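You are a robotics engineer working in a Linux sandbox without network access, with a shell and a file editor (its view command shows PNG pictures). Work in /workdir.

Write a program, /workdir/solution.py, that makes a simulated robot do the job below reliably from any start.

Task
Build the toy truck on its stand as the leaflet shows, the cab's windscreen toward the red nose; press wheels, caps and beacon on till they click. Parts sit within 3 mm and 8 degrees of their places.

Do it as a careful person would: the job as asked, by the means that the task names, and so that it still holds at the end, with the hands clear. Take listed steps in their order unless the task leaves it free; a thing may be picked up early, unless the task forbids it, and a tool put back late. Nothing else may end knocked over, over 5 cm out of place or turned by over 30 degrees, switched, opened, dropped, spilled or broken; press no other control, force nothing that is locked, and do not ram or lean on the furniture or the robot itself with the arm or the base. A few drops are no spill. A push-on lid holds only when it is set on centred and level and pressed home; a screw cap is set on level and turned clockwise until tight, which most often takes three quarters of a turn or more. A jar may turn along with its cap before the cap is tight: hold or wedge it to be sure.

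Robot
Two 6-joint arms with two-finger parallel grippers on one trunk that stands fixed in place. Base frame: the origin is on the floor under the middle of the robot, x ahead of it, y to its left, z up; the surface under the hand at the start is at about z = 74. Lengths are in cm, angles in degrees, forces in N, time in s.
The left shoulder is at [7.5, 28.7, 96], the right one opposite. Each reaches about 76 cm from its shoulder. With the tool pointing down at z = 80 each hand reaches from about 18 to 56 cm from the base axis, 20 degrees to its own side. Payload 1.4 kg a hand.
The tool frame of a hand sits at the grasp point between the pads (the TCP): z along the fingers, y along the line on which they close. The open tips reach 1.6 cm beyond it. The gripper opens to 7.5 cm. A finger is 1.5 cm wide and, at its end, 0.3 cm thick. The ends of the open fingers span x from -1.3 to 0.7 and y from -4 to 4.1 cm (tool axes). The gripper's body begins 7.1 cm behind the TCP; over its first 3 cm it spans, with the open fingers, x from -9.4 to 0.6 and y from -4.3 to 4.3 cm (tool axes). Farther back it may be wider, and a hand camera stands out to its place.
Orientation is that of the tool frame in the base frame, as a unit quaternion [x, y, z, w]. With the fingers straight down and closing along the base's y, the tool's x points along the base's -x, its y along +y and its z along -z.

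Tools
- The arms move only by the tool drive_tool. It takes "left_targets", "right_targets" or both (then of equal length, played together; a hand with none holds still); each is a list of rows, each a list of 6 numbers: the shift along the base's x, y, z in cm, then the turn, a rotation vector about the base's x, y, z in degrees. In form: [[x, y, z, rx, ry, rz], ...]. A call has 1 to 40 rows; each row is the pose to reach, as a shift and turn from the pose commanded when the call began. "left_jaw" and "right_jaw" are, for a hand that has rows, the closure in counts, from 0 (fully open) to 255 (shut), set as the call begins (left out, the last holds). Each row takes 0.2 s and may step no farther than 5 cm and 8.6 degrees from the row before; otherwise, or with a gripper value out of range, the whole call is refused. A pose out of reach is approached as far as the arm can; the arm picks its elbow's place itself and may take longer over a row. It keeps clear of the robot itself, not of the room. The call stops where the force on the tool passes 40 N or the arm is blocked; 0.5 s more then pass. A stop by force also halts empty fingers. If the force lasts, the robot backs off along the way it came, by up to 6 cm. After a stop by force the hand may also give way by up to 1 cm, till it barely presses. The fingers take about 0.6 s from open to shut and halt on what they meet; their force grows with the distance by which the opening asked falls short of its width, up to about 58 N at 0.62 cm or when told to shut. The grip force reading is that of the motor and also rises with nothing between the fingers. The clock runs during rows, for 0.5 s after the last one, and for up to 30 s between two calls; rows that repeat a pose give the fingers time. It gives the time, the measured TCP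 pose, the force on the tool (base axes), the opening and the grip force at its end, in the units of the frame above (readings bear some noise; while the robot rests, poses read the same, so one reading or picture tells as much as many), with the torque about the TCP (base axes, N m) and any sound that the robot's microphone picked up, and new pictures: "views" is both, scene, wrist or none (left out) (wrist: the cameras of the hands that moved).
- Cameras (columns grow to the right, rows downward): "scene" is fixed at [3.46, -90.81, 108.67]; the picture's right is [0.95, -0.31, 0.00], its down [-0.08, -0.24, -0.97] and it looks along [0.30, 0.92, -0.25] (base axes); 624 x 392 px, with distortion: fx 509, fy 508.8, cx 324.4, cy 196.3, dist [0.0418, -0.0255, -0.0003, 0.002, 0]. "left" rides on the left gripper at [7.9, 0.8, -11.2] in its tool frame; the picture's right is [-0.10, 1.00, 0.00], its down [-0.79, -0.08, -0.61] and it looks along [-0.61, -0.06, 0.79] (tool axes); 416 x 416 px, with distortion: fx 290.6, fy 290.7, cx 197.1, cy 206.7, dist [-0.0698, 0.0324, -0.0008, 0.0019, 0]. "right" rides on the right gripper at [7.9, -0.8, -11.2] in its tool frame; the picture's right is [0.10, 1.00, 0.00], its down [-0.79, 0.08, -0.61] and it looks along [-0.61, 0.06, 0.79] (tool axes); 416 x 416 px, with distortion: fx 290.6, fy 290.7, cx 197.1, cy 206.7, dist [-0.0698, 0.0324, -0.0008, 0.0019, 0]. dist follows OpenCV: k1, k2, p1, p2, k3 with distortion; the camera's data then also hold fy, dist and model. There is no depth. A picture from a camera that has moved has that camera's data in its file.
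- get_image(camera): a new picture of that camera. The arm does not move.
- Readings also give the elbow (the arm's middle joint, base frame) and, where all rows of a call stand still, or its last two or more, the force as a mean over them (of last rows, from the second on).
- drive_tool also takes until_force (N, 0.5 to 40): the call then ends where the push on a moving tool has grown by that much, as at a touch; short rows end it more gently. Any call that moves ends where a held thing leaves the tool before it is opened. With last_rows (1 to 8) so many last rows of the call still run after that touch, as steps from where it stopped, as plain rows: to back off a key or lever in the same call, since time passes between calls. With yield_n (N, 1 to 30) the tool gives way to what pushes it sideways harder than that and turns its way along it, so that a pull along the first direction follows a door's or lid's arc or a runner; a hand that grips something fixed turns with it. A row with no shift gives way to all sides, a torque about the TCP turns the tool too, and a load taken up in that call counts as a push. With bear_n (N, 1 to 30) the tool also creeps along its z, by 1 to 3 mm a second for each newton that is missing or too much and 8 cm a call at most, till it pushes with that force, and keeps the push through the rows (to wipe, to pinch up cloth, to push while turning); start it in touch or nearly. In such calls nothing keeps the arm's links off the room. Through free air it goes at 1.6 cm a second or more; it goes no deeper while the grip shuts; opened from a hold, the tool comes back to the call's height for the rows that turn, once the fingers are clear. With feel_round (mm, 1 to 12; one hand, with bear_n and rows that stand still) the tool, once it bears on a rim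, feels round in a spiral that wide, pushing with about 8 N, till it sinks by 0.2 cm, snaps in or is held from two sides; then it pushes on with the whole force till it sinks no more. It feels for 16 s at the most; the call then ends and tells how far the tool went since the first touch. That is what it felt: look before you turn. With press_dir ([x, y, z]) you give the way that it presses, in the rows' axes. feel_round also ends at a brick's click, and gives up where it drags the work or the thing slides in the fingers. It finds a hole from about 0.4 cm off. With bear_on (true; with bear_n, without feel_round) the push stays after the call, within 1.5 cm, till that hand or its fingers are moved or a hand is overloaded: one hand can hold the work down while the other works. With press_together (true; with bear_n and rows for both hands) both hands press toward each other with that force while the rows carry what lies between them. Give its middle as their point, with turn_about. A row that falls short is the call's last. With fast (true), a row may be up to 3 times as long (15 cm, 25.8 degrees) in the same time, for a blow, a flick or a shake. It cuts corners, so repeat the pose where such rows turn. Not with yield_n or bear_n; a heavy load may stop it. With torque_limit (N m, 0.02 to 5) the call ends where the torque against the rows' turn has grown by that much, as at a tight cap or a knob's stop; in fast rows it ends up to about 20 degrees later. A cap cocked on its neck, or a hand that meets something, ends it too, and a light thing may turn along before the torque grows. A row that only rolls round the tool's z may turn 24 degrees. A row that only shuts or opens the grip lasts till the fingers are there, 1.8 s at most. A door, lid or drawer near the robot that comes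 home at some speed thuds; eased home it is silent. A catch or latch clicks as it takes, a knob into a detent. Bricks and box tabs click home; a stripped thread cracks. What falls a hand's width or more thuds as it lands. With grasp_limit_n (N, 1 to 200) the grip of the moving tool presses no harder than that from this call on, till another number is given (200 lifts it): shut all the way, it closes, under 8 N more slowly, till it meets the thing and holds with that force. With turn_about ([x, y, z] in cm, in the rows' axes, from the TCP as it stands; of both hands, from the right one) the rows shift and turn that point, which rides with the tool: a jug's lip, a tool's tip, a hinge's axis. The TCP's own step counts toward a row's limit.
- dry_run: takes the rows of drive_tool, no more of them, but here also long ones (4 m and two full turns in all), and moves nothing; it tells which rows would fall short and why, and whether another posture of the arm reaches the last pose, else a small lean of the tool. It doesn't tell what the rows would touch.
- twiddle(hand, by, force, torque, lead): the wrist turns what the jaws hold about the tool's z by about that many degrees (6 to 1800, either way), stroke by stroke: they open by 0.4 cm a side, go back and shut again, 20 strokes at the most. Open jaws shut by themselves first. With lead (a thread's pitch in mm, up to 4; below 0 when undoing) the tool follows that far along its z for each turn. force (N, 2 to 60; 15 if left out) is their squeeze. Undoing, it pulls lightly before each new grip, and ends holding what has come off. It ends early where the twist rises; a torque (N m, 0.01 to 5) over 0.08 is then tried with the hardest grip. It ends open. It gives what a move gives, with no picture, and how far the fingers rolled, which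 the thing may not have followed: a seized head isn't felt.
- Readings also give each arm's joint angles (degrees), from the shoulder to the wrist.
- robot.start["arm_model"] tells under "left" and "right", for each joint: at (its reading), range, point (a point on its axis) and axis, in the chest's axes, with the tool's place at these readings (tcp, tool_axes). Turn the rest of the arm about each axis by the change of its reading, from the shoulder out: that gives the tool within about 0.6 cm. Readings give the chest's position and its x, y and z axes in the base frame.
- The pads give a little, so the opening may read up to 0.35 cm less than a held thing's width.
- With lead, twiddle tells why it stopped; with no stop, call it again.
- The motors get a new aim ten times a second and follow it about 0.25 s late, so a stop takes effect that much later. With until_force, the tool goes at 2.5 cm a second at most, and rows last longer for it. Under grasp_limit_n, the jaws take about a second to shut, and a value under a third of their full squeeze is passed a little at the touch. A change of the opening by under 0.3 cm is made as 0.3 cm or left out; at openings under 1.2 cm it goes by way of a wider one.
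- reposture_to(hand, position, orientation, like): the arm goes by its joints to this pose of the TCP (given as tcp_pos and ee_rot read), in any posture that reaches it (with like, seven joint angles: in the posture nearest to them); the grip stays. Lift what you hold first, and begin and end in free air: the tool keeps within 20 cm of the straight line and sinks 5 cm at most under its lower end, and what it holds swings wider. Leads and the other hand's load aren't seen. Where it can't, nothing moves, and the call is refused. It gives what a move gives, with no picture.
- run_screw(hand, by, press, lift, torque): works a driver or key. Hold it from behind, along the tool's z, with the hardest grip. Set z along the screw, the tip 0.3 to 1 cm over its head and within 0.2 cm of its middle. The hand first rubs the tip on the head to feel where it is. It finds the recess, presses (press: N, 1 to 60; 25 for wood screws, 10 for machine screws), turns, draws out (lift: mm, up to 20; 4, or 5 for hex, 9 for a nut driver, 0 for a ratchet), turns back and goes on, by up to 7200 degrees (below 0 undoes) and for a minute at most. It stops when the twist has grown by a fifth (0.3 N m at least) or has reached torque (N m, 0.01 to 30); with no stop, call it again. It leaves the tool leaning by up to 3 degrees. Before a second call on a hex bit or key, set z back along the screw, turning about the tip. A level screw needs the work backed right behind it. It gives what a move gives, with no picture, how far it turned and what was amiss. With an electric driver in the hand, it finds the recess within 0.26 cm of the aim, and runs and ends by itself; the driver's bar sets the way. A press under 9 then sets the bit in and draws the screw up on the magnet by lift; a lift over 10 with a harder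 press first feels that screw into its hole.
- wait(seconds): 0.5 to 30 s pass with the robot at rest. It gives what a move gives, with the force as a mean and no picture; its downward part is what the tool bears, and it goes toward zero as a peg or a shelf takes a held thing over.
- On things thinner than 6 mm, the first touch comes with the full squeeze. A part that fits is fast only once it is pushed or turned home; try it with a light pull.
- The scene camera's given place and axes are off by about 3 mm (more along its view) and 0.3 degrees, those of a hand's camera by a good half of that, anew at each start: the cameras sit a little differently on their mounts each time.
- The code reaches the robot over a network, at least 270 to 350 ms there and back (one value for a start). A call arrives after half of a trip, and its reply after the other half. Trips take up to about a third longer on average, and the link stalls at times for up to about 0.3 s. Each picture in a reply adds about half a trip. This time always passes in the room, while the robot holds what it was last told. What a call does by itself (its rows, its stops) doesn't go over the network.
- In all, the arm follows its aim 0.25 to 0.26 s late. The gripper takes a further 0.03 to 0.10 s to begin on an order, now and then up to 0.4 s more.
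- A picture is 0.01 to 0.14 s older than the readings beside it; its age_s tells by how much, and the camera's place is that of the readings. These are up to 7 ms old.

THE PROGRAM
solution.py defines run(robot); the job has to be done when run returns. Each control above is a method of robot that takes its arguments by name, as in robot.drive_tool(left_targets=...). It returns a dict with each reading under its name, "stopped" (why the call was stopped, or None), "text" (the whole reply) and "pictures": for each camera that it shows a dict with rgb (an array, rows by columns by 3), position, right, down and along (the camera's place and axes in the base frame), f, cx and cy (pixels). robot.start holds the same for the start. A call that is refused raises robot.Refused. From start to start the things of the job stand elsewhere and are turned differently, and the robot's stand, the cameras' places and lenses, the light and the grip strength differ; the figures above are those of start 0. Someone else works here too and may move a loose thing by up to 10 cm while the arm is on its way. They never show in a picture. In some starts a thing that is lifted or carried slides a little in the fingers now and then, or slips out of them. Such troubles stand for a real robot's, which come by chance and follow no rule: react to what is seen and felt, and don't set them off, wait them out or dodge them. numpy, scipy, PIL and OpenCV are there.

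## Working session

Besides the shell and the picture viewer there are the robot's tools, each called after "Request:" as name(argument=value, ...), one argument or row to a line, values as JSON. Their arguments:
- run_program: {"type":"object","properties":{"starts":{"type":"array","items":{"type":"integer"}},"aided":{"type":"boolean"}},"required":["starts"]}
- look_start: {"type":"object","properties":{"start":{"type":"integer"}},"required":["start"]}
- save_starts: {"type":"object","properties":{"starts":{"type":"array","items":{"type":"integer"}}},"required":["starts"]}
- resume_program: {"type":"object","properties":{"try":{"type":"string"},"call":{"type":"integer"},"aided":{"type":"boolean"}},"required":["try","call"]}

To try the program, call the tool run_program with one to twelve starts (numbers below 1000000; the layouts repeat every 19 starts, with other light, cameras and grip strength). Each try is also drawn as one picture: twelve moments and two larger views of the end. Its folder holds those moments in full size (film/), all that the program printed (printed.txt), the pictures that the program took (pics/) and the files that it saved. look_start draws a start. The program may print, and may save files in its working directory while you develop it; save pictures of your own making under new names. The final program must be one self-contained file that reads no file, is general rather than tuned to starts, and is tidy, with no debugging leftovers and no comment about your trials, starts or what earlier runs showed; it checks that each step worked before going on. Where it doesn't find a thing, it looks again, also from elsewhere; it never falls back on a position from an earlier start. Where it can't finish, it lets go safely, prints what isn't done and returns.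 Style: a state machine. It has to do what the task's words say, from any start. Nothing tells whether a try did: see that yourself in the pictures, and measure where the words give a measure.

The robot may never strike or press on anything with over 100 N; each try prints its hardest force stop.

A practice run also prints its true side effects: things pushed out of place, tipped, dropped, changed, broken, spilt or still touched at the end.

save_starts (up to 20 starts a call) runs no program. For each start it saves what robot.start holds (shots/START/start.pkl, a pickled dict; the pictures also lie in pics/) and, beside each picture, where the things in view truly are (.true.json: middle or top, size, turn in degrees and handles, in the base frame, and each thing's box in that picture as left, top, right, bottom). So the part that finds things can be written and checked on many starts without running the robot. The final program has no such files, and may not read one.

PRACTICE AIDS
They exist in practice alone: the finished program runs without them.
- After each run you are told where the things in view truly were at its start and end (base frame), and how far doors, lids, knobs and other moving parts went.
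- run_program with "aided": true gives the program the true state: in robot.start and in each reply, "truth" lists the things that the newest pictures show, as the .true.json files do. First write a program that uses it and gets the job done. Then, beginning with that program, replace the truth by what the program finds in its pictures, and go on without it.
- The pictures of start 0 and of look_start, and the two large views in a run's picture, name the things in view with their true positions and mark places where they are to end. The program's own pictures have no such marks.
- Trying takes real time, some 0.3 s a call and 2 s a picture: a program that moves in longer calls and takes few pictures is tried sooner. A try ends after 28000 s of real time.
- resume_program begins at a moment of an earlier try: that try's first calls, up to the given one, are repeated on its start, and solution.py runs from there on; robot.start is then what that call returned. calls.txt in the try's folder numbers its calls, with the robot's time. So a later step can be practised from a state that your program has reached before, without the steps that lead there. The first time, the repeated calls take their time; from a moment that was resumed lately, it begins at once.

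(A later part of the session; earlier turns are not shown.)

```bash
cd /workdir && cat src/d_vision.py src/e_arm.py src/f_belief.py
```

```text
# ---------------------------------------------------------------- vision

MAT_TINT = np.array([-0.42, -0.17, np.log(110)])
MARGIN = 10


def chroma(rgb):
    """Log ratios of red and blue to green."""
    logs = np.log(rgb + 4)
    return logs[..., 0] - logs[..., 1], logs[..., 2] - logs[..., 1]


def colour_shares(rgb):
    """For balanced colours, how far each pixel belongs to each of COLOURS (0 to 1)."""
    a, b = chroma(rgb)
    light = rgb.mean(axis=-1)
    lit = ramp(rgb.max(axis=-1), 22, 40)
    neutral = ramp(np.hypot(a - 0.01, b), 0.2, 0.1)
    shares = {
        'any': np.ones_like(a),
        'mat': ramp(a, -0.12, -0.26) * ramp(b, -0.42, -0.32) * ramp(b, 0.12, 0.0),
        'wood': ramp(a, -0.16, -0.02) * ramp(a, 0.42, 0.3) * ramp(b, -0.14, -0.22) * ramp(b, -0.7, -0.55) * lit,
        'red': ramp(a, 0.3, 0.5) * ramp(b + 0.15 * a, -0.36, -0.2) * lit,
        'orange': ramp(a, 0.24, 0.38) * ramp(b + 0.15 * a, -0.2, -0.36) * lit,
        'yellow': ramp(b, -0.45, -0.65) * ramp(a, -0.2, -0.05) * ramp(a, 0.42, 0.3) * lit,
        'blue': ramp(b, 0.1, 0.28) * ramp(a, -0.03, -0.16),
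        'green': ramp(b, -0.27, -0.4) * ramp(a, -0.25, -0.42) * lit,
        'white': neutral * ramp(light, 45, 80),
        'bright': neutral * ramp(light, 90, 115),
        'grey': ramp(np.hypot(a + 0.05, b), 0.26, 0.14) * ramp(light, 25, 45),
        'black': ramp(np.hypot(a, b), 0.34, 0.18) * ramp(light, 100, 75),
    }
    return np.stack([shares[name] for name in COLOURS], axis=-1).astype(np.float32)


class Lens:
    """Takes distortion, colour cast and exposure out of one camera's pictures, going by the green mat."""

    def __init__(self, picture):
        height, width = picture['rgb'].shape[:2]
        self.f = picture['f']
        self.centre = np.array([picture['cx'], picture['cy']]) + MARGIN
        given = np.array([[self.f, 0, picture['cx']], [0, picture.get('fy', self.f), picture['cy']], [0, 0, 1]])
        ideal = np.array([[self.f, 0, self.centre[0]], [0, self.f, self.centre[1]], [0, 0, 1]])
        self.size = (width + 2 * MARGIN, height + 2 * MARGIN)
        self.maps = cv2.initUndistortRectifyMap(given, np.array(picture.get('dist', np.zeros(5)), float), None,
                                                ideal, self.size, cv2.CV_32FC1)
        self.inside = ((self.maps[0] > 3) & (self.maps[0] < width - 4)
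                       & (self.maps[1] > 3) & (self.maps[1] < height - 4))
        self.casts = []

    def develop(self, picture):
        rgb = cv2.remap(picture['rgb'].astype(np.float32), *self.maps, cv2.INTER_CUBIC,
                        borderMode=cv2.BORDER_REPLICATE).clip(0, 255)
        coarse = cv2.resize(rgb, None, fx=0.25, fy=0.25, interpolation=cv2.INTER_AREA)
        a, b = chroma(coarse)
        on_mat = (a < -0.22) & (coarse[..., 1] > 50) & (np.abs(b + 0.17) < 0.22)
        if on_mat.mean() > 0.04:
            self.casts.append([np.median(a[on_mat]), np.median(b[on_mat]), np.log(np.percentile(coarse[on_mat, 1], 80))])
        red, blue, light = np.median(self.casts[-15:], axis=0) - MAT_TINT if self.casts else np.zeros(3)
        return rgb * np.exp(-light - np.array([red, 0, blue])).astype(np.float32)


class View:
    """A picture and the pose of its camera."""

    def __init__(self, lens, picture, camera):
        self.lens, self.camera = lens, camera
        self.rgb = lens.develop(picture)
        self.smooth = cv2.GaussianBlur(self.rgb, (0, 0), 0.6)
        self.shares = colour_shares(self.smooth)

    def share(self, colour):
        return self.shares[..., COLOURS.index(colour)]

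    def project(self, points):
        local = apply(inverse(self.camera), points)
        return self.lens.centre + self.lens.f * local[..., :2] / np.maximum(local[..., 2:], 0.5)

    def rays(self, pixels):
        flat = (np.asarray(pixels, float) - self.lens.centre) / self.lens.f
        return unit(np.concatenate([flat, np.ones_like(flat[..., :1])], axis=-1)) @ self.camera[:3, :3].T

    def on_level(self, pixels, height):
        rays, eye = self.rays(pixels), self.camera[:3, 3]
        return eye + rays * (height - eye[2]) / np.minimum(rays[..., 2:], -1e-3)

    def sees(self, points, others=()):
        """Which points lie in the picture with nothing known in front of them."""
        pixels = np.round(self.project(points)).astype(int)
        seen = ((pixels >= 0) & (pixels < self.lens.size)).all(axis=1)
        seen &= (points - self.camera[:3, 3]) @ self.camera[:3, 2] > 1
        seen[seen] = self.lens.inside[pixels[seen, 1], pixels[seen, 0]]
        eye = self.camera[:3, 3]
        rays = unit(points - eye)
        for shape, frame in others:
            to_middle = apply(frame, shape.middle) - eye
            near = seen & (to_middle @ to_middle - (rays @ to_middle) ** 2 < (shape.radius + 0.2) ** 2)
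            if near.any():
                back = inverse(frame)
                seen[near] = ~shape.hides(apply(back, eye), apply(back, points[near]), grow=0.05, short=0.2)
        return seen


def sample(image, pixels):
    return cv2.remap(image, pixels[..., 0].astype(np.float32), pixels[..., 1].astype(np.float32),
                     cv2.INTER_LINEAR, borderMode=cv2.BORDER_REPLICATE)


class Edges:
    """The edge points of a shape that a view should show, and what it shows across each of them."""

    STEP = 0.5

    def __init__(self, view, shape, frame, reach, others=()):
        self.view = view
        eye = apply(inverse(frame), view.camera[:3, 3])
        sight = eye - shape.points
        left, right = (sight * shape.left).sum(axis=1) > 0, (sight * shape.right).sum(axis=1) > 0
        index = np.flatnonzero((left != right) | (left & shape.sharp))
        index = index[view.sees(apply(frame, shape.points[index]), others)]
        if len(index):
            index = index[~shape.hides(eye, shape.points[index], grow=-0.01)]
        self.points, self.weights = shape.points[index], shape.weights[index]
        if not len(index):
            return
        self.pixels = view.project(apply(frame, self.points))
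        along = view.project(apply(frame, self.points + 0.01 * shape.tangents[index])) - self.pixels
        along = unit(along)
        rightward = np.c_[-along[:, 1], along[:, 0]]
        left, right = left[index], right[index]
        self.normals = np.where(left[:, None], rightward, -rightward)
        inner = np.where(left, shape.colours[index, 0], shape.colours[index, 1])
        outer = np.where(left & right, shape.colours[index, 1], -1)
        beside = view.rays(self.pixels + 1.5 * self.normals) @ frame[:3, :3]
        before_own = outer < 0
        before_own[before_own] = shape.hides(eye, eye + 200 * beside[before_own])
        outer[before_own] = 0
        self.telling = np.where((outer < 0) & (inner > 0) | shape.telling[index], 1.0, 0.1) * self.weights
        self.telling[inner == COLOURS.index('black')] *= 0.35
        self.along, self.inner, self.outer = along, inner, outer
        if reach:
            self.scan(reach)

    def best_shifts(self, radius, count=1):
        """The shifts (px) of all points together at which the colours beside them suit best."""
        chosen = np.flatnonzero((self.inner > 0) & (self.telling > 0.5 * self.weights))
        chosen = chosen[::max(1, len(chosen) // 250)]
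        if not len(chosen):
            return np.zeros((1, 2))
        steps = np.arange(-int(radius / 2), int(radius / 2) + 1) * 2
        shifts = np.stack(np.meshgrid(steps, steps), axis=-1).reshape(-1, 2)
        shares = []
        for side in (-2.5, 2.5):
            pixels = np.round(self.pixels[chosen] + side * self.normals[chosen]).astype(int) + shifts[:, None]
            pixels = pixels.clip(0, np.array(self.view.lens.size) - 1)
            shares.append(self.view.shares[pixels[..., 1], pixels[..., 0], self.inner[chosen]])
        scores = (shares[0] * (1 - shares[1])) @ self.weights[chosen] * (1 - 0.1 * (shifts ** 2).sum(axis=1) / radius ** 2)
        best = []
        for _ in range(count):
            best.append(shifts[scores.argmax()])
            scores[np.linalg.norm(shifts - best[-1], axis=1) < 7] = -1
        return np.array(best)

    def scan(self, reach):
        """Finds the colour steps across each point and rates how well they suit its faces."""
        along, inner, outer = self.along, self.inner, self.outer
        pad = 5
        steps = np.arange(-int(reach / self.STEP) - pad, int(reach / self.STEP) + pad + 1) * self.STEP
        line = self.pixels[:, None] + steps[None, :, None] * self.normals[:, None]
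        rgb = sum(sample(self.view.rgb, line + k * along[:, None]) for k in (-1, 0, 1)) / 3
        change = rgb[:, 4:] + rgb[:, 3:-1] - rgb[:, 1:-3] - rgb[:, :-4]
        level = cv2.blur(rgb.mean(axis=2), (13, 1))[:, 2:-2] + 25
        grey = change.mean(axis=2)
        strength = np.sqrt(0.5 * grey ** 2 + 1.5 * ((change - grey[..., None]) ** 2).sum(axis=2))
        before, here, after = (strength[:, pad - 2 + k:strength.shape[1] - pad + 2 + k] for k in (-1, 0, 1))
        bend = np.minimum(before - 2 * here + after, -1e-6)
        self.offsets = steps[pad:-pad] + self.STEP * np.clip(0.5 * (before - after) / bend, -0.5, 0.5)
        contrast = here / level[:, pad - 2:level.shape[1] - pad + 2]
        column, row = np.moveaxis(np.round(line).astype(int).clip(0, np.array(self.view.lens.size) - 1), -1, 0)
        own, other = (self.view.shares[row, column, colour[:, None]] for colour in (inner, np.maximum(outer, 0)))
        middle = rgb.shape[1] // 2
        self.telling = self.telling * (0.15 + 0.85 * ramp(rgb[:, middle - 5:middle + 6].max(axis=(1, 2)), 35, 75))
        count = here.shape[1]
        within = np.maximum(own[:, :count], own[:, 2:count + 2])
        beyond = np.where((outer < 0)[:, None], 1 - 0.85 * np.minimum(own[:, -count:], own[:, -count - 2:-2]),
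                          np.maximum(other[:, -count:], other[:, -count - 2:-2]))
        beyond = np.where(((inner == 0) & (outer < 0))[:, None], 1, beyond)
        self.ratings = ((here >= before) & (here > after)) * ramp(contrast, 0.05, 0.3) * within * beyond

    def match(self, frame, width):
        """Per point: how far the best step lies from it (px), its rating, and the gain of a twist."""
        world = apply(frame, self.points)
        moved = ((self.view.project(world) - self.pixels) * self.normals).sum(axis=1)
        gaps = self.offsets - moved[:, None]
        ratings = self.ratings / (1 + (gaps / width) ** 2) ** 2
        best = np.arange(len(gaps)), ratings.argmax(axis=1)
        local = apply(inverse(self.view.camera), world)
        depth = local[:, 2:]
        slope = np.c_[self.normals, -(self.normals * local[:, :2]).sum(axis=1, keepdims=True) / depth]
        slope = (self.view.lens.f * slope / depth) @ self.view.camera[:3, :3].T
        return gaps[best], ratings[best], np.c_[slope, np.cross(world - frame[:3, 3], slope)]


class Fit:
    """The pose of a shape that best suits the edges in some views and a prior guess.

    quality is the share of the expected edge that was found, and support its amount.
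    """

    NOISE = 1.0

    def __init__(self, shape, guess, covariance, views, others=(), widths=(6, 3, 1.5, 0.8), start=None):
        self.frame = guess if start is None else start
        prior = np.linalg.inv(covariance)
        self.information = np.zeros((6, 6))
        self.quality = self.support = self.expected = 0.0
        for width in widths:
            scans = [Edges(view, shape, self.frame, 2 * width + 1.5, others) for view in views]
            self.scans = [scan for scan in scans if len(scan.points)]
            if not self.scans:
                break
            for _ in range(4):
                gaps, ratings, gains = (np.concatenate(part) for part in
                                        zip(*(scan.match(self.frame, width) for scan in self.scans)))
                shares = np.concatenate([scan.weights for scan in self.scans])
                weights = shares * ratings / (self.NOISE ** 2 + 0.25 * width ** 2)
                self.information = gains.T @ (gains * weights[:, None])
                pull = gains.T @ (weights * gaps) + prior @ twist_between(self.frame, guess)
                self.frame = twisted(self.frame, np.linalg.solve(self.information + prior, pull))
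            telling = np.concatenate([scan.telling for scan in self.scans])
            self.support, self.expected = (telling * ratings).sum(), telling.sum()
            self.quality = self.support / self.expected
        self.covariance = np.linalg.inv(self.information + prior)
        change = twist_between(guess, self.frame)
        self.pull = prior @ change
        self.surprise = change @ self.pull



def silhouette(view, shape, frame, mask, value, corner=(0, 0), rim=0):
    """Paints a shape's outline into a mask whose first pixel lies at the given corner."""
    for solid in shape.solids:
        corners = apply(frame, solid.corners)
        if ((corners - view.camera[:3, 3]) @ view.camera[:3, 2]).max() > 1:
            hull = cv2.convexHull(np.round(4 * (view.project(corners) - corner)).clip(-9000, 9000).astype(np.int32))
            cv2.fillConvexPoly(mask, hull, value, shift=2)
            if rim:
                cv2.polylines(mask, [hull], True, value, rim, shift=2)


class Patch:
    """The part of a picture round a pixel that has the colours of one kind of part."""

    def __init__(self, view, kind, pixel, radius, others):
        self.view, self.shape = view, kind.shape
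        self.corner = np.maximum(np.round(pixel - radius - 4), 0).astype(int)
        window = tuple(slice(low, int(middle + radius + 5)) for low, middle in zip(self.corner[::-1], pixel[::-1]))
        colours = {solid.colours[0] for solid in kind.shape.solids} - {'any'}
        self.clear = view.lens.inside[window].astype(np.uint8)
        for shape, frame in others:
            if shape.radius < 20:
                silhouette(view, shape, frame, self.clear, 0, self.corner)
        self.own = np.max([view.share(colour)[window] for colour in colours], axis=0) * self.clear
        key = ((view.share(kind.colour)[window] > 0.5) * self.clear).astype(np.uint8)
        count, labels, stats, middles = cv2.connectedComponentsWithStats(key)
        apart = np.linalg.norm(middles[1:] + self.corner - pixel, axis=1) - np.sqrt(stats[1:, cv2.CC_STAT_AREA])
        self.key = labels == (1 + apart.argmin() if count > 1 else -1)

    def overlap(self, frame):
        """How well the shape at this pose covers the patch, and the patch fills it (0 to 1)."""
        mask = np.zeros(self.clear.shape, np.uint8)
        silhouette(self.view, self.shape, frame, mask, 1, self.corner)
        mask = (mask & self.clear) > 0
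        return self.own[mask].sum() / (mask.sum() + (self.key & ~mask).sum() + 1)

# ---------------------------------------------------------------- the arms

SIDES = {'left': 1, 'right': -1}
SHOULDER = np.array([6.0, 30.0, 96.0])
SHOULDER_OUT, UPPER_ARM, FOREARM, ELBOW_OUT, WRIST_LINK = 2.0, 26.4, 24.5, 6.0, 7.41
WRIST_TO_TCP = np.array([4.4, 0.0, 16.62])
JOINT_RANGE = np.array([[-148, 173], [-88, 118], [24, 175], [-88, 88], [2, 178], [-118, 118]]) * DEG


def axis_turns(axis, angles):
    """Rotations about one of the three axes, for any number of angles."""
    angles = np.asarray(angles, float)
    result = np.zeros(angles.shape + (3, 3))
    i, j = (axis + 1) % 3, (axis + 2) % 3
    result[..., axis, axis] = 1
    result[..., i, i] = result[..., j, j] = np.cos(angles)
    result[..., j, i] = np.sin(angles)
    result[..., i, j] = -result[..., j, i]
    return result


def arm_chain(side, joints):
    """For joint angles (..., 6): a point on each joint's axis, the axes, and the tool's pose."""
    joints = np.asarray(joints, float)
    links = [(SHOULDER * [1, side, 1], 2, -side, 0), ([SHOULDER_OUT, 0, 0], 1, 1, 0), ([0, 0, UPPER_ARM], 1, 1, 0),
             ([-ELBOW_OUT, 0, FOREARM], 1, 1, 0), ([0, 0, WRIST_LINK], 0, -side, np.pi / 2), ([0, 0, 0], 2, -side, 0)]
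    place, rotation = np.zeros(joints.shape[:-1] + (3,)), np.eye(3)
    points, axes = [], []
    for index, (offset, axis, sense, zero) in enumerate(links):
        place = place + rotation @ np.asarray(offset, float)
        rotation = rotation @ axis_turns(axis, sense * (joints[..., index] - zero))
        points.append(place)
        axes.append(sense * rotation[..., axis])
    tool = np.zeros(joints.shape[:-1] + (4, 4))
    tool[..., :3, :3], tool[..., :3, 3], tool[..., 3, 3] = rotation, place + rotation @ WRIST_TO_TCP, 1
    return np.stack(points, axis=-2), np.stack(axes, axis=-2), tool


def arm_joints(side, tools):
    """Joint angles for tool poses (..., 4, 4); not a number where the arm is too short."""
    rotation = tools[..., :3, :3]
    wrist = tools[..., :3, 3] - rotation @ WRIST_TO_TCP - SHOULDER * [1, side, 1]
    heading = np.arctan2(wrist[..., 1], wrist[..., 0])
    local = axis_turns(2, -heading) @ rotation
    pitch = np.arctan2(local[..., 0, 2], local[..., 2, 2]) % (2 * np.pi)
    local = axis_turns(1, -pitch) @ local
    out = np.hypot(wrist[..., 0], wrist[..., 1]) - SHOULDER_OUT - WRIST_LINK * np.sin(pitch)
    up = wrist[..., 2] - WRIST_LINK * np.cos(pitch)
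    lower = np.hypot(FOREARM, ELBOW_OUT)
    cosine = (out ** 2 + up ** 2 - UPPER_ARM ** 2 - lower ** 2) / (2 * UPPER_ARM * lower)
    bend = np.arccos(np.where(np.abs(cosine) <= 1, cosine, np.nan))
    shoulder = np.arctan2(out, up) - np.arctan2(lower * np.sin(bend), UPPER_ARM + lower * np.cos(bend))
    elbow = bend + np.arctan2(ELBOW_OUT, FOREARM)
    return np.stack([-side * heading, shoulder, elbow, pitch - shoulder - elbow,
                     np.pi / 2 - side * np.arctan2(-local[..., 1, 2], local[..., 2, 2]),
                     -side * np.arctan2(-local[..., 0, 1], local[..., 0, 0])], axis=-1)


def joint_room(joints):
    """How far joint angles are from their nearest limit; negative beyond it or out of reach.

    A nearly straight elbow turns far for little way, so there 6 degrees stand for each cm of reach that is left.
    """
    room = np.minimum(joints - JOINT_RANGE[:, 0], JOINT_RANGE[:, 1] - joints).min(axis=-1)
    straight = np.arctan2(ELBOW_OUT, FOREARM)
    left = (UPPER_ARM + FOREARM) * (np.cos((JOINT_RANGE[2, 0] - straight) / 2) - np.cos((joints[..., 2] - straight) / 2))
    return np.nan_to_num(np.minimum(room, 6 * DEG * left), nan=-1.0)


def joint_loads(side, joints):
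    """The arm's own weight as a torque (N m) on each joint."""
    points, axes, tool = arm_chain(side, joints)
    loads = np.zeros(np.shape(joints))
    centres = [(points[..., k, :] + points[..., k + 1, :]) / 2 for k in (1, 2, 3)]
    centres += [tool[..., :3, 3] + tool[..., :3, :3] @ [-4.4, 0, back] for back in (-15, -8)]
    for link, (mass, centre) in enumerate(zip((1.3, 1.0, 0.45, 0.4, 0.7), centres), start=2):
        arms = centre[..., None, :] - points[..., :link, :]
        loads[..., :link] += 0.0981 * mass * (np.cross(arms, -EZ) * axes[..., :link, :]).sum(axis=-1)
    return loads

# ---------------------------------------------------------------- the estimate

def carry(offset):
    """Takes a twist about one point into the same motion about a point at this offset from it."""
    result = np.eye(6)
    result[:3, 3:] = np.cross(offset, np.eye(3))
    return result


class Belief:
    """A Kalman filter over the arms' errors and the poses of all things.

    A pose is kept in the frame of its parent: a hand, another thing, or None for the room. An arm's
    errors are a shift and tilt of its base, the offsets of its joints, how they give under load, and
    a play that is lost as the arm moves on.
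    """

    ARM_SPREAD = np.r_[[1.5] * 3, [0.4 * DEG] * 3, np.array([1.5, 2, 2, 4, 3, 3]) * DEG,
                       np.array([0, 0.15, 0.3, 0.7, 1.0, 0.7]) * DEG]
    PLAY = np.array([0.1, 0.1, 0.15, 0.25, 0.25, 0.25]) * DEG
    PLAY_SPAN = 40 * DEG
    PIVOT = np.array([40.0, 0.0, MAT_LEVEL])

    def __init__(self):
        self.values, self.parents, self.slots, self.joints = {}, {}, {}, {}
        self.covariance = np.zeros((0, 0))
        for hand in SIDES:
            deviations = np.r_[self.ARM_SPREAD, self.PLAY]
            self.put(hand, np.zeros(len(deviations)), np.diag(deviations ** 2))

    def put(self, key, value, covariance, parent=None):
        """Begins an estimate anew."""
        if key not in self.slots:
            self.slots[key] = slice(len(self.covariance), len(self.covariance) + len(covariance))
            self.covariance = np.pad(self.covariance, (0, len(covariance)))
        slot = self.slots[key]
        self.covariance[slot, :] = self.covariance[:, slot] = 0
        self.covariance[slot, slot] = covariance
        self.values[key], self.parents[key] = value, parent

    def drop(self, key):
        slot = self.slots.pop(key)
        self.covariance = np.delete(np.delete(self.covariance, slot, axis=0), slot, axis=1)
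        for name, other in self.slots.items():
            if other.start > slot.start:
                self.slots[name] = slice(other.start - 6, other.stop - 6)
        del self.values[key], self.parents[key]

    def loosen(self, key, covariance):
        self.covariance[self.slots[key], self.slots[key]] += covariance

    def loosen_arm(self, hand):
        """Allows for a play well beyond the usual."""
        self.loosen(hand, np.diag(np.r_[np.zeros(18), 3 * self.PLAY] ** 2))

    def read_joints(self, hand, joints):
        moved = np.linalg.norm(joints - self.joints.get(hand, joints))
        keep = np.exp(-moved / self.PLAY_SPAN - 0.03 * min(moved / DEG, 1))
        play = slice(self.slots[hand].stop - 6, self.slots[hand].stop)
        self.values[hand] = self.values[hand] * np.r_[np.ones(18), np.full(6, keep)]
        self.covariance[play, :] *= keep
        self.covariance[:, play] *= keep
        self.covariance[play, play] += np.diag(self.PLAY ** 2 * (1 - keep ** 2))
        self.joints[hand] = joints

    def arm_base(self, hand):
        errors = self.values[hand]
        return pose(errors[:3]) @ about(self.PIVOT, turn(errors[3:6]))

    def joint_errors(self, hand, joints):
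        errors = self.values[hand]
        keep = np.exp(-np.linalg.norm(joints - self.joints[hand], axis=-1, keepdims=True) / self.PLAY_SPAN)
        return errors[6:12] + errors[12:18] * joint_loads(SIDES[hand], joints) + errors[18:] * keep

    def tool_at(self, hand, joints):
        """Where the tool truly is at these joint readings."""
        return self.arm_base(hand) @ arm_chain(SIDES[hand], joints + self.joint_errors(hand, joints))[2]

    def joints_for(self, hand, tools):
        """The joint readings at which the tool truly has these poses."""
        true = arm_joints(SIDES[hand], inverse(self.arm_base(hand)) @ tools)
        return true - self.joint_errors(hand, true - self.joint_errors(hand, true))

    def joints_near(self, hand, tool):
        """The joint readings for a pose in free air; if the arm is too short, the tool leans back toward the shoulder."""
        axis = unit(np.cross(tool[:3, 3] - SHOULDER * [1, SIDES[hand], 1], EZ))
        leaned = [pose(tool[:3, 3], turn(axis, lean * DEG) @ tool[:3, :3]) for lean in range(0, 31, 2)]
        joints = self.joints_for(hand, np.array(leaned))
        return joints[np.minimum(joint_room(joints), 3 * DEG).argmax()]

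    def frame(self, key):
        if key is None:
            return np.eye(4)
        if key in SIDES:
            return self.tool_at(key, self.joints[key])
        return self.frame(self.parents[key]) @ self.values[key]

    def linearised(self, key):
        """A pose in the room, and how its twist follows from the filter's state."""
        gain = np.zeros((6, len(self.covariance)))
        if key is None:
            return np.eye(4), gain
        if key in SIDES:
            joints, base = self.joints[key], self.arm_base(key)
            points, axes, tool = arm_chain(SIDES[key], joints + self.joint_errors(key, joints))
            points, axes, tool = apply(base, points), axes @ base[:3, :3].T, base @ tool
            turns = np.c_[np.cross(axes, tool[:3, 3] - points), axes].T
            gain[:, self.slots[key]] = np.c_[carry(tool[:3, 3] - self.PIVOT), turns,
                                             turns * joint_loads(SIDES[key], joints), turns]
            return tool, gain
        parent, gain = self.linearised(self.parents[key])
        frame = parent @ self.values[key]
        gain = carry(frame[:3, 3] - parent[:3, 3]) @ gain
        gain[:, self.slots[key]] += np.kron(np.eye(2), parent[:3, :3])
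        return frame, gain

    def relative(self, key, other):
        """A pose in the room, and how it moves with the state against another one."""
        frame, gain = self.linearised(key)
        base, base_gain = self.linearised(other)
        return frame, base, gain - carry(frame[:3, 3] - base[:3, 3]) @ base_gain

    def doubt(self, key, other):
        """Covariance, in base axes, of one pose as seen from another."""
        gain = self.relative(key, other)[2]
        return gain @ self.covariance @ gain.T

    def hand_over(self, key, parent):
        """From now on the thing keeps its place against this parent."""
        frame, base, gain = self.relative(key, parent)
        gain = np.kron(np.eye(2), base[:3, :3].T) @ gain
        slot, shared = self.slots[key], gain @ self.covariance
        own = shared @ gain.T
        self.covariance[slot, :], self.covariance[:, slot] = shared, shared.T
        self.covariance[slot, slot] = own
        self.values[key], self.parents[key] = inverse(base) @ frame, parent

    def absorb(self, key, other, anchor, frame, information, pull, alone=False):
        """Takes in a finding: with the other at the anchor, the thing would lie about at this frame.

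        The finding's log likelihood is pull . t - t . information . t / 2 for a twist t of the frame.
        With alone, no estimate but the thing's own is changed.
        """
        before, step = dict(self.values), np.zeros(len(self.covariance))
        for _ in range(3):
            now, base, gain = self.relative(key, other)
            motion = anchor @ inverse(base)
            gain = np.kron(np.eye(2), motion[:3, :3]) @ gain
            error = twist_between(frame, motion @ now) - gain @ step
            shared = self.covariance @ gain.T
            weight = shared @ np.linalg.inv(np.eye(6) + information @ gain @ shared)
            last, step = step, weight @ (pull - information @ error)
            for name, slot in self.slots.items():
                self.values[name] = before[name] + step[slot] if name in SIDES else twisted(before[name], step[slot])
            if np.abs(gain @ (step - last)).max() < 0.01:
                break
        learnt = weight @ information @ shared.T
        if alone:
            self.values = {**before, key: self.values[key]}
            kept = np.ones(len(learnt), bool)
            kept[self.slots[key]] = False
            learnt[np.ix_(kept, kept)] = 0
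        self.covariance -= learnt
        self.covariance = (self.covariance + self.covariance.T) / 2
```

```bash
cd /workdir && cat src/g_scene.py
```

```text
# ---------------------------------------------------------------- what lies where

DECK_LEVEL = 76.5


def camera_pose(picture):
    left, _, right = np.linalg.svd(np.array([picture['right'], picture['down'], picture['along']], float).T)
    return pose(picture['position'], left @ right)


def read_pose(reading, hand):
    return pose(reading[hand + '_tcp_pos'], Rotation.from_quat(reading[hand + '_ee_rot']).as_matrix())


class Thing:
    """One part in the room. It is sure once close pictures agree on it, and fitted once it is on the truck."""

    def __init__(self, kind):
        self.kind, self.shape = kind, kind.shape
        self.sightings = self.misses = self.troubles = 0
        self.quality = 0.0
        self.sure = self.fitted = False

    def __repr__(self):
        return self.kind.name


class Scene:
    """Follows the arms and all things through the pictures of the hand cameras."""

    GOOD = 0.4

    def __init__(self, start):
        self.belief = Belief()
        self.things, self.lenses, self.mounts, self.openings = [], {}, {}, {}
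        self.hints = []
        self.chassis = self.mat = self.leaflet = self.deck_rests = None
        self.read(start)
        for hand in SIDES:
            picture = start['pictures'][hand]
            self.lenses[hand] = Lens(picture)
            self.mounts[hand] = inverse(read_pose(start, hand)) @ camera_pose(picture)
            self.belief.put((hand, 'camera'), self.mounts[hand],
                            spread([0.15, 0.15, 0.25], 0.2, self.mounts[hand][:3, :3]), hand)

    def read(self, reading):
        for hand, side in SIDES.items():
            self.belief.read_joints(hand, arm_joints(side, read_pose(reading, hand)))
            self.openings[hand] = reading[hand + '_grip_width']

    def frame(self, key):
        return self.belief.frame(key)

    def holder(self, thing):
        parent = self.belief.parents[thing]
        return parent if parent in SIDES else None

    def of_kind(self, kind):
        return [thing for thing in self.things if thing.kind is kind]

    def add(self, kind, frame, covariance, parent=None):
        thing = Thing(kind)
        self.things.append(thing)
        self.belief.put(thing, frame, covariance, parent)
        return thing

    def hint(self, kind, point):
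        """Notes a place where a part of this kind may be."""
        if all(other is not kind or np.linalg.norm(point - place) > 2.5 for other, place in self.hints):
            self.hints.append((kind, point))

    def forget(self, thing):
        self.hint(thing.kind, self.frame(thing)[:3, 3])
        for other in self.things:
            if self.belief.parents[other] is thing:
                self.belief.hand_over(other, None)
        self.things.remove(thing)
        self.belief.drop(thing)

    def blockers(self, hand, without=None):
        """What may stand between this hand's camera and a thing."""
        result = [(PLATFORM, np.eye(4))] + [(thing.shape, self.frame(thing)) for thing in self.things if thing is not without]
        for other, side in SIDES.items():
            opening = round(self.openings[other], 1)
            if other != hand:
                result.append((hand_shape(side, opening), self.frame(other)))
            elif without != hand:
                result.append((finger_shape(opening), self.frame(hand)))
        return result

    def observe(self, hand, picture):
        """Takes in a picture: corrects the camera's pose and the poses of the things in it."""
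        tool = camera_pose(picture) @ inverse(self.mounts[hand])
        self.belief.read_joints(hand, arm_joints(SIDES[hand], tool))
        view = View(self.lenses[hand], picture, self.frame((hand, 'camera')))
        view.hand, view.fits = hand, {}
        for thing in sorted(self.things, key=lambda thing: (not thing.sure, -thing.shape.radius)):
            self.track(view, thing)
        for thing in [thing for thing in self.things if not thing.fitted and not self.holder(thing)]:
            if thing.misses > (2 if thing.sure else min(thing.sightings, 2) - 1):
                self.forget(thing)
        return view

    def track(self, view, thing):
        guess = self.frame(thing)
        if not self.in_sight(view, guess, thing.shape):
            return
        if thing not in (self.chassis, self.mat):
            self.belief.loosen(thing, spread(0.01, 0.1))
        others = self.blockers(view.hand, thing)
        fit = self.search(view, thing.shape, guess, self.belief.doubt(thing, (view.hand, 'camera')), others)
        if thing is self.chassis and fit.expected > 100 and (fit.surprise > 20 or fit.quality < 0.5):
            self.belief.loosen_arm(view.hand)
            fit = self.search(view, thing.shape, guess, self.belief.doubt(thing, (view.hand, 'camera')), others)
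        view.fits[thing] = fit
        fit.taken = fit.quality > self.GOOD and fit.support > 6 and fit.surprise < 40
        if fit.taken:
            self.accept(view, thing, fit)
        elif fit.expected > 14:
            thing.misses += 1

    @staticmethod
    def in_sight(view, frame, shape):
        middle = apply(frame, shape.middle)
        depth = (middle - view.camera[:3, 3]) @ view.camera[:3, 2]
        if shape.radius > 20:
            return True
        if not 3 < depth < 30 + 8 * shape.radius:
            return False
        pixel, reach = view.project(middle), view.lens.f * shape.radius / depth
        return (pixel > -reach).all() and (pixel < np.array(view.lens.size) + reach).all()

    @staticmethod
    def search(view, shape, guess, doubt, others):
        """Fits a shape, searching as widely as the doubt about it asks."""
        distance = np.linalg.norm(apply(guess, shape.middle) - view.camera[:3, 3])
        across = view.camera[:3, :2]
        blur = np.sqrt(np.trace(across.T @ doubt[:3, :3] @ across) / 2) * view.lens.f / distance
        doubt = doubt + spread(0.01, 0.05)
        starts = [guess]
        if blur > 1.5:
            edges = Edges(view, shape, guess, 0, others)
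            if len(edges.points):
                shifts = edges.best_shifts(min(3 * blur + 2, 60), 3 if blur > 5 else 1)
                eye = view.camera[:3, 3]
                middle = edges.pixels.mean(axis=0)
                starts = [about(eye, swing(view.rays(middle), view.rays(middle + shift))) @ guess for shift in shifts]
        widths = (6, 4, 2.5, 1.5, 0.9) if blur > 5 else (3, 1.5, 0.9)
        fits = [Fit(shape, guess, doubt, [view], others, widths, start) for start in starts]
        return max(fits, key=lambda fit: fit.support)

    def accept(self, view, key, fit):
        """Puts a fit into the filter, trusting it no further than shapes and lenses allow."""
        offset = fit.frame[:3, 3] - view.camera[:3, 3]
        distance = np.linalg.norm(offset)
        floor = spread(np.array([0.0004, 0.0004, 0.002]) * distance, 0.08, swing(EZ, unit(offset)))
        if key is self.mat or key is self.leaflet:
            floor += spread(0.12, 0.25)
        damping = np.linalg.inv(np.eye(6) + fit.information @ floor)
        self.belief.absorb(key, (view.hand, 'camera'), view.camera, fit.frame, damping @ fit.information,
                           damping @ fit.pull, alone=key is self.leaflet or fit.quality < 0.5)
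        view.camera = self.frame((view.hand, 'camera'))
        if key not in SIDES:
            key.sightings, key.misses, key.quality = key.sightings + 1, 0, fit.quality

    def check_fingers(self, view):
        """Learns how the camera sits on its hand from where it shows the fingertips."""
        shape = finger_shape(round(self.openings[view.hand], 2))
        doubt = self.belief.doubt(view.hand, (view.hand, 'camera'))
        fit = Fit(shape, self.frame(view.hand), doubt, [view], widths=(6, 3, 1.5, 0.9))
        if fit.quality > 0.5:
            self.accept(view, view.hand, fit)
        return fit

    def blobs(self, view, colour, others):
        """Middle and area of each patch of a colour that no known thing accounts for."""
        mask = (view.share(colour) > 0.5).astype(np.uint8) * view.lens.inside
        for shape, frame in others:
            silhouette(view, shape, frame, mask, 0, rim=5)
        mask = cv2.morphologyEx(mask, cv2.MORPH_CLOSE, np.ones((3, 3), np.uint8))
        mask = cv2.morphologyEx(mask, cv2.MORPH_OPEN, np.ones((3, 3), np.uint8))
        _, _, stats, middles = cv2.connectedComponentsWithStats(mask)
        return [(middle, area) for middle, area in zip(middles[1:], stats[1:, cv2.CC_STAT_AREA]) if area > 15]

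    def find_chassis(self, view):
        """Finds the chassis on its stand in a picture from above."""
        others = self.blockers(view.hand)
        blobs = sorted(self.blobs(view, 'red', others), key=lambda blob: -blob[1])[:12]
        wood = cv2.blur(view.share('wood'), (5, 5))
        grid = np.array([[x, y, 0] for x in np.linspace(-9, 7, 12) for y in np.linspace(-3.5, 3.5, 6)])
        ring = np.array([[x, y, -2] for x in np.linspace(-9, 9, 12) for y in (-6.5, 6.5)])
        rated = []
        for pixel, _ in blobs:
            nose = view.on_level(pixel, CHASSIS_LEVEL)
            for yaw in np.arange(0, 360, 6) * DEG:
                for across in (-3.3, 0, 3.3):
                    frame = flat_pose(*nose, yaw) @ pose((-8.5, across, 0))
                    inside, around = (view.project(apply(frame, points))[None] for points in (grid, ring))
                    rated.append((sample(wood, inside).mean() * sample(view.share('mat'), around).mean(), frame))
        fits = []
        for _, guess in sorted(rated, key=lambda item: -item[0])[:4]:
            fits.append(self.search(view, CHASSIS.shape, guess, spread([1, 1, 2], 4), others))
        best = max(fits, key=lambda fit: fit.support, default=None)
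        if best is None or best.quality < 0.35 or best.expected < 120:
            return False
        level = flat_pose(*best.frame[:2, 3], CHASSIS_LEVEL, yaw_of(best.frame))
        self.chassis = self.add(CHASSIS, level, spread([10, 10, 0.001], [0.001, 0.001, 20]))
        self.chassis.fitted = self.chassis.sure = True
        doubt = self.belief.doubt(self.chassis, (view.hand, 'camera'))
        self.accept(view, self.chassis, Fit(CHASSIS.shape, level, doubt, [view], others, (1.5, 0.9), best.frame))
        self.mat = self.add(MAT, pose((0, 0, MAT_LEVEL - CHASSIS_LEVEL)), spread([0.5, 0.5, 0.02], [0.02, 0.02, 0.5]),
                            self.chassis)
        self.mat.fitted = self.mat.sure = True
        self.track(view, self.mat)
        return True

    def find_leaflet(self, view):
        """Looks for the leaflet behind the mat; till it is found, a wide one is assumed."""
        others, chassis = self.blockers(view.hand), self.frame(self.chassis)
        doubt = spread([2, 2, 0.2], [1, 1, 4], chassis[:3, :3])
        fits = [Fit(LEAFLET.shape, chassis @ flat_pose(x, y, TABLE_LEVEL - CHASSIS_LEVEL, 0), doubt, [view], others,
                    (12, 8, 4, 2, 1)) for x in np.arange(-10, 11, 2) for y in (13.5, 16)]
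        fits = [fit for fit in fits if fit.quality > 0.65 and fit.support > 25 and fit.surprise < 12
                and np.linalg.eigvalsh(fit.covariance[:2, :2]).max() < 0.5 ** 2]
        if fits:
            best = max(fits, key=lambda fit: fit.support)
            self.leaflet = self.add(LEAFLET, best.frame, spread([0.7, 0.7, 0.2], [1.5, 1.5, 1.5]))
            self.leaflet.fitted = True

    def off_mat(self, points):
        """How far points lie outside the mat's outline; negative within it."""
        local = apply(inverse(self.frame(self.mat)), points)[..., :2]
        return np.maximum(np.array(MAT_BOX[::2]) - local, local - np.array(MAT_BOX[1::2])).max(axis=-1)

    def resting_guesses(self, view, kind, pixel):
        """The poses in which a part could rest so that its colour shows at this pixel."""
        edge = self.off_mat(view.on_level(pixel, MAT_LEVEL + 0.5))
        levels = [level for level, fits in ((MAT_LEVEL, edge < 1), (TABLE_LEVEL, edge > -1)) if fits]
        for level in [DECK_LEVEL - 0.4] if kind is DECK else levels:
            for rest, height, yaws in kind.rests:
                for yaw in yaws:
                    rotation = turn(EZ, yaw) @ rest
                    anchor = rotation @ kind.anchor + (0.8 * height * EZ if kind.colour == 'bright' else 0)
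                    yield pose(view.on_level(pixel, level + height + anchor[2]) - anchor, rotation)

    def identify(self, view, kind, pixel, others, loose=False, tries=5):
        """Fits of a part to the patch of its colour at this pixel, the likeliest first."""
        point = view.on_level(pixel, MAT_LEVEL + 1)
        patch = Patch(view, kind, pixel, view.lens.f * 1.7 * kind.shape.radius / np.linalg.norm(point - view.camera[:3, 3]),
                      others)
        guesses = sorted(self.resting_guesses(view, kind, pixel), key=patch.overlap, reverse=True)
        loose = loose or abs(self.off_mat(point)) < kind.shape.radius + 0.5
        own = spread([1, 1, 0.5], [15, 15, 15]) if loose else spread([1, 1, 0.05], [1.5, 1.5, 15])
        lever = carry(point - self.frame(self.mat)[:3, 3])
        doubt = own + lever @ self.belief.doubt(self.mat, (view.hand, 'camera')) @ lever.T
        fits = []
        for guess in guesses[:tries]:
            if patch.overlap(guess) > 0.3:
                fit = Fit(kind.shape, guess, doubt, [view], others, (5, 3, 1.5, 0.9))
                fit.guess, fit.own, fit.loose, fit.patch, fit.overlap = guess, own, loose, patch, patch.overlap(fit.frame)
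                fit.merit = fit.quality + fit.overlap - 0.01 * fit.surprise
                fits.append(fit)
        return sorted(fits, key=lambda fit: -fit.merit)

    def intrudes(self, shape, frame, things):
        """Those of the things that a shape at this pose would be well inside of."""
        points = apply(frame, shape.cloud)
        return [thing for thing in things if thing is not self.mat and np.mean(
            thing.shape.distance(apply(inverse(self.frame(thing)), points)) < (-0.4 if thing.fitted else 0)) > 0.1]

    def discover(self, view, kinds, keen=False):
        """Adds the parts of these kinds that the view shows and that are not yet known; if keen, in odd poses too."""
        for kind in kinds:
            others = self.blockers(view.hand)
            masks = [item for item in others if item[0] is not MAT.shape]
            for pixel, area in self.blobs(view, kind.colour, masks):
                point = view.on_level(pixel, MAT_LEVEL + 1)
                distance = np.linalg.norm(point - view.camera[:3, 3])
                size = area * (distance / view.lens.f) ** 2
                if distance > 42 or self.off_mat(point) > 25 or not kind.sizes[0] < size < kind.sizes[1]:
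                    continue
                fits = self.identify(view, kind, pixel, others)[:1]
                if keen:
                    fits += self.identify(view, kind, pixel, others, loose=True)[:1]
                fit = next((fit for fit in fits if self.convincing(view, kind, fit, others)
                            and not self.intrudes(kind.shape, fit.frame, self.things)), None)
                if fit:
                    thing = self.add(kind, fit.guess, fit.own)
                    self.adopt(view, thing, fit)
                    for other in [other for other in self.things if not other.sure and other.shape.radius < kind.shape.radius]:
                        if self.intrudes(other.shape, self.frame(other), [thing]):
                            self.forget(other)
                    others = self.blockers(view.hand)
                elif fits and fits[0].merit > 0.8 and not keen:
                    self.hint(kind, fits[0].frame[:3, 3])

    @staticmethod
    def convincing(view, kind, fit, others):
        shown = view.sees(apply(fit.frame, kind.shape.cloud), [item for item in others if item[0] is not MAT.shape]).mean()
        return (fit.quality > 0.5 and fit.overlap > 0.6 and fit.support > 6 and fit.surprise < 25
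                and shown > (0.6 if kind is DECK else 0.8))

    def adopt(self, view, thing, fit):
        """Begins a thing's estimate anew from a fit."""
        self.belief.put(thing, fit.guess, fit.own)
        thing.sure, fit.taken, view.fits[thing] = False, True, fit
        self.accept(view, thing, fit)

    def review(self, view, thing):
        """Weighs the tracked pose of a loose part against fresh fits. Tells whether it stood."""
        kind, tracked = thing.kind, view.fits.get(thing)
        others, pixel = self.blockers(view.hand, thing), view.project(apply(self.frame(thing), kind.anchor))
        fits = self.identify(view, kind, pixel, others) + self.identify(view, kind, pixel, others, loose=True, tries=2)
        fresh = max(fits, key=lambda fit: fit.merit - 0.06 * fit.loose, default=None)
        if tracked and tracked.taken and (not fresh or thing.kind.apart(fresh.frame, tracked.frame) < 0.35
                                          or tracked.quality + fresh.patch.overlap(tracked.frame) > fresh.merit - 0.07):
            return True
        if fresh and self.convincing(view, kind, fresh, others):
            self.adopt(view, thing, fresh)
        return False

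    def relocate(self, view, thing, doubt):
        """Seeks a thing that may have moved by about this much (base axes). Tells whether it was found."""
        guess, others = self.frame(thing), self.blockers(view.hand, thing)
        twists = np.random.default_rng(0).multivariate_normal(np.zeros(6), doubt, 16) * (np.arange(16) > 0)[:, None]
        wide = doubt + self.belief.doubt(thing, (view.hand, 'camera'))
        fits = [Fit(thing.shape, guess, wide, [view], others, (6, 3, 1.5, 0.9), twisted(guess, twist)) for twist in twists]
        fit = max(fits, key=lambda fit: fit.support * (0.5 + fit.quality) * np.exp(-0.01 * fit.surprise))
        fit.taken = fit.quality > self.GOOD and fit.support > 6 and fit.surprise < 25
        if fit.taken:
            axes = np.kron(np.eye(2), self.frame(self.belief.parents[thing])[:3, :3])
            self.belief.loosen(thing, axes.T @ doubt @ axes)
            self.accept(view, thing, fit)
            view.fits[thing] = fit
        return fit.taken

    def check_ends(self, view, thing):
        """Looks for the hole in the end of a round part that faces the camera, and turns the estimate over if need be.

        Tells whether that end could be seen well enough.
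        """
        frame, reach = self.frame(thing), thing.shape.half[2]
        facing = unit(view.camera[:3, 3] - frame[:3, 3]) @ frame[:3, 2]
        spots = [np.c_[circle(radius, count=10), np.full(10, np.sign(facing) * reach)] for radius in (0.08, 0.5)]
        points = apply(frame, np.concatenate(spots))
        if abs(facing) < 0.4 or not view.sees(points, self.blockers(view.hand, thing)).all():
            return False
        light = sample(view.smooth, view.project(points)[None])[0].max(axis=1)
        if (np.median(light[:10]) < 0.72 * np.median(light[10:])) == (facing > 0):
            self.belief.values[thing] = self.belief.values[thing] @ pose(rotation=turn(EX, np.pi))
        return True

    def grasp(self, hand, thing, axis):
        """The fingers have shut on a part: that centres it and turns this axis of it across them."""
        self.belief.hand_over(thing, hand)
        held = self.belief.values[thing]
        axis = unit(held[1, :3] * [1, 1, 0]) if thing.kind.spun else axis
        held = pose(held[:3, 3] * [1, 0, 1], swing(held[:3, :3] @ axis, EY) @ held[:3, :3])
        self.belief.values[thing] = held
        self.belief.loosen(thing, spread([0.06, 1, 0.04], [20, 2, 20]))
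        self.belief.absorb(thing, hand, np.eye(4), held, np.diag([0, 0.02 ** -2, 0, (0.5 * DEG) ** -2, 0, (0.5 * DEG) ** -2]),
                           np.zeros(6), alone=True)
```

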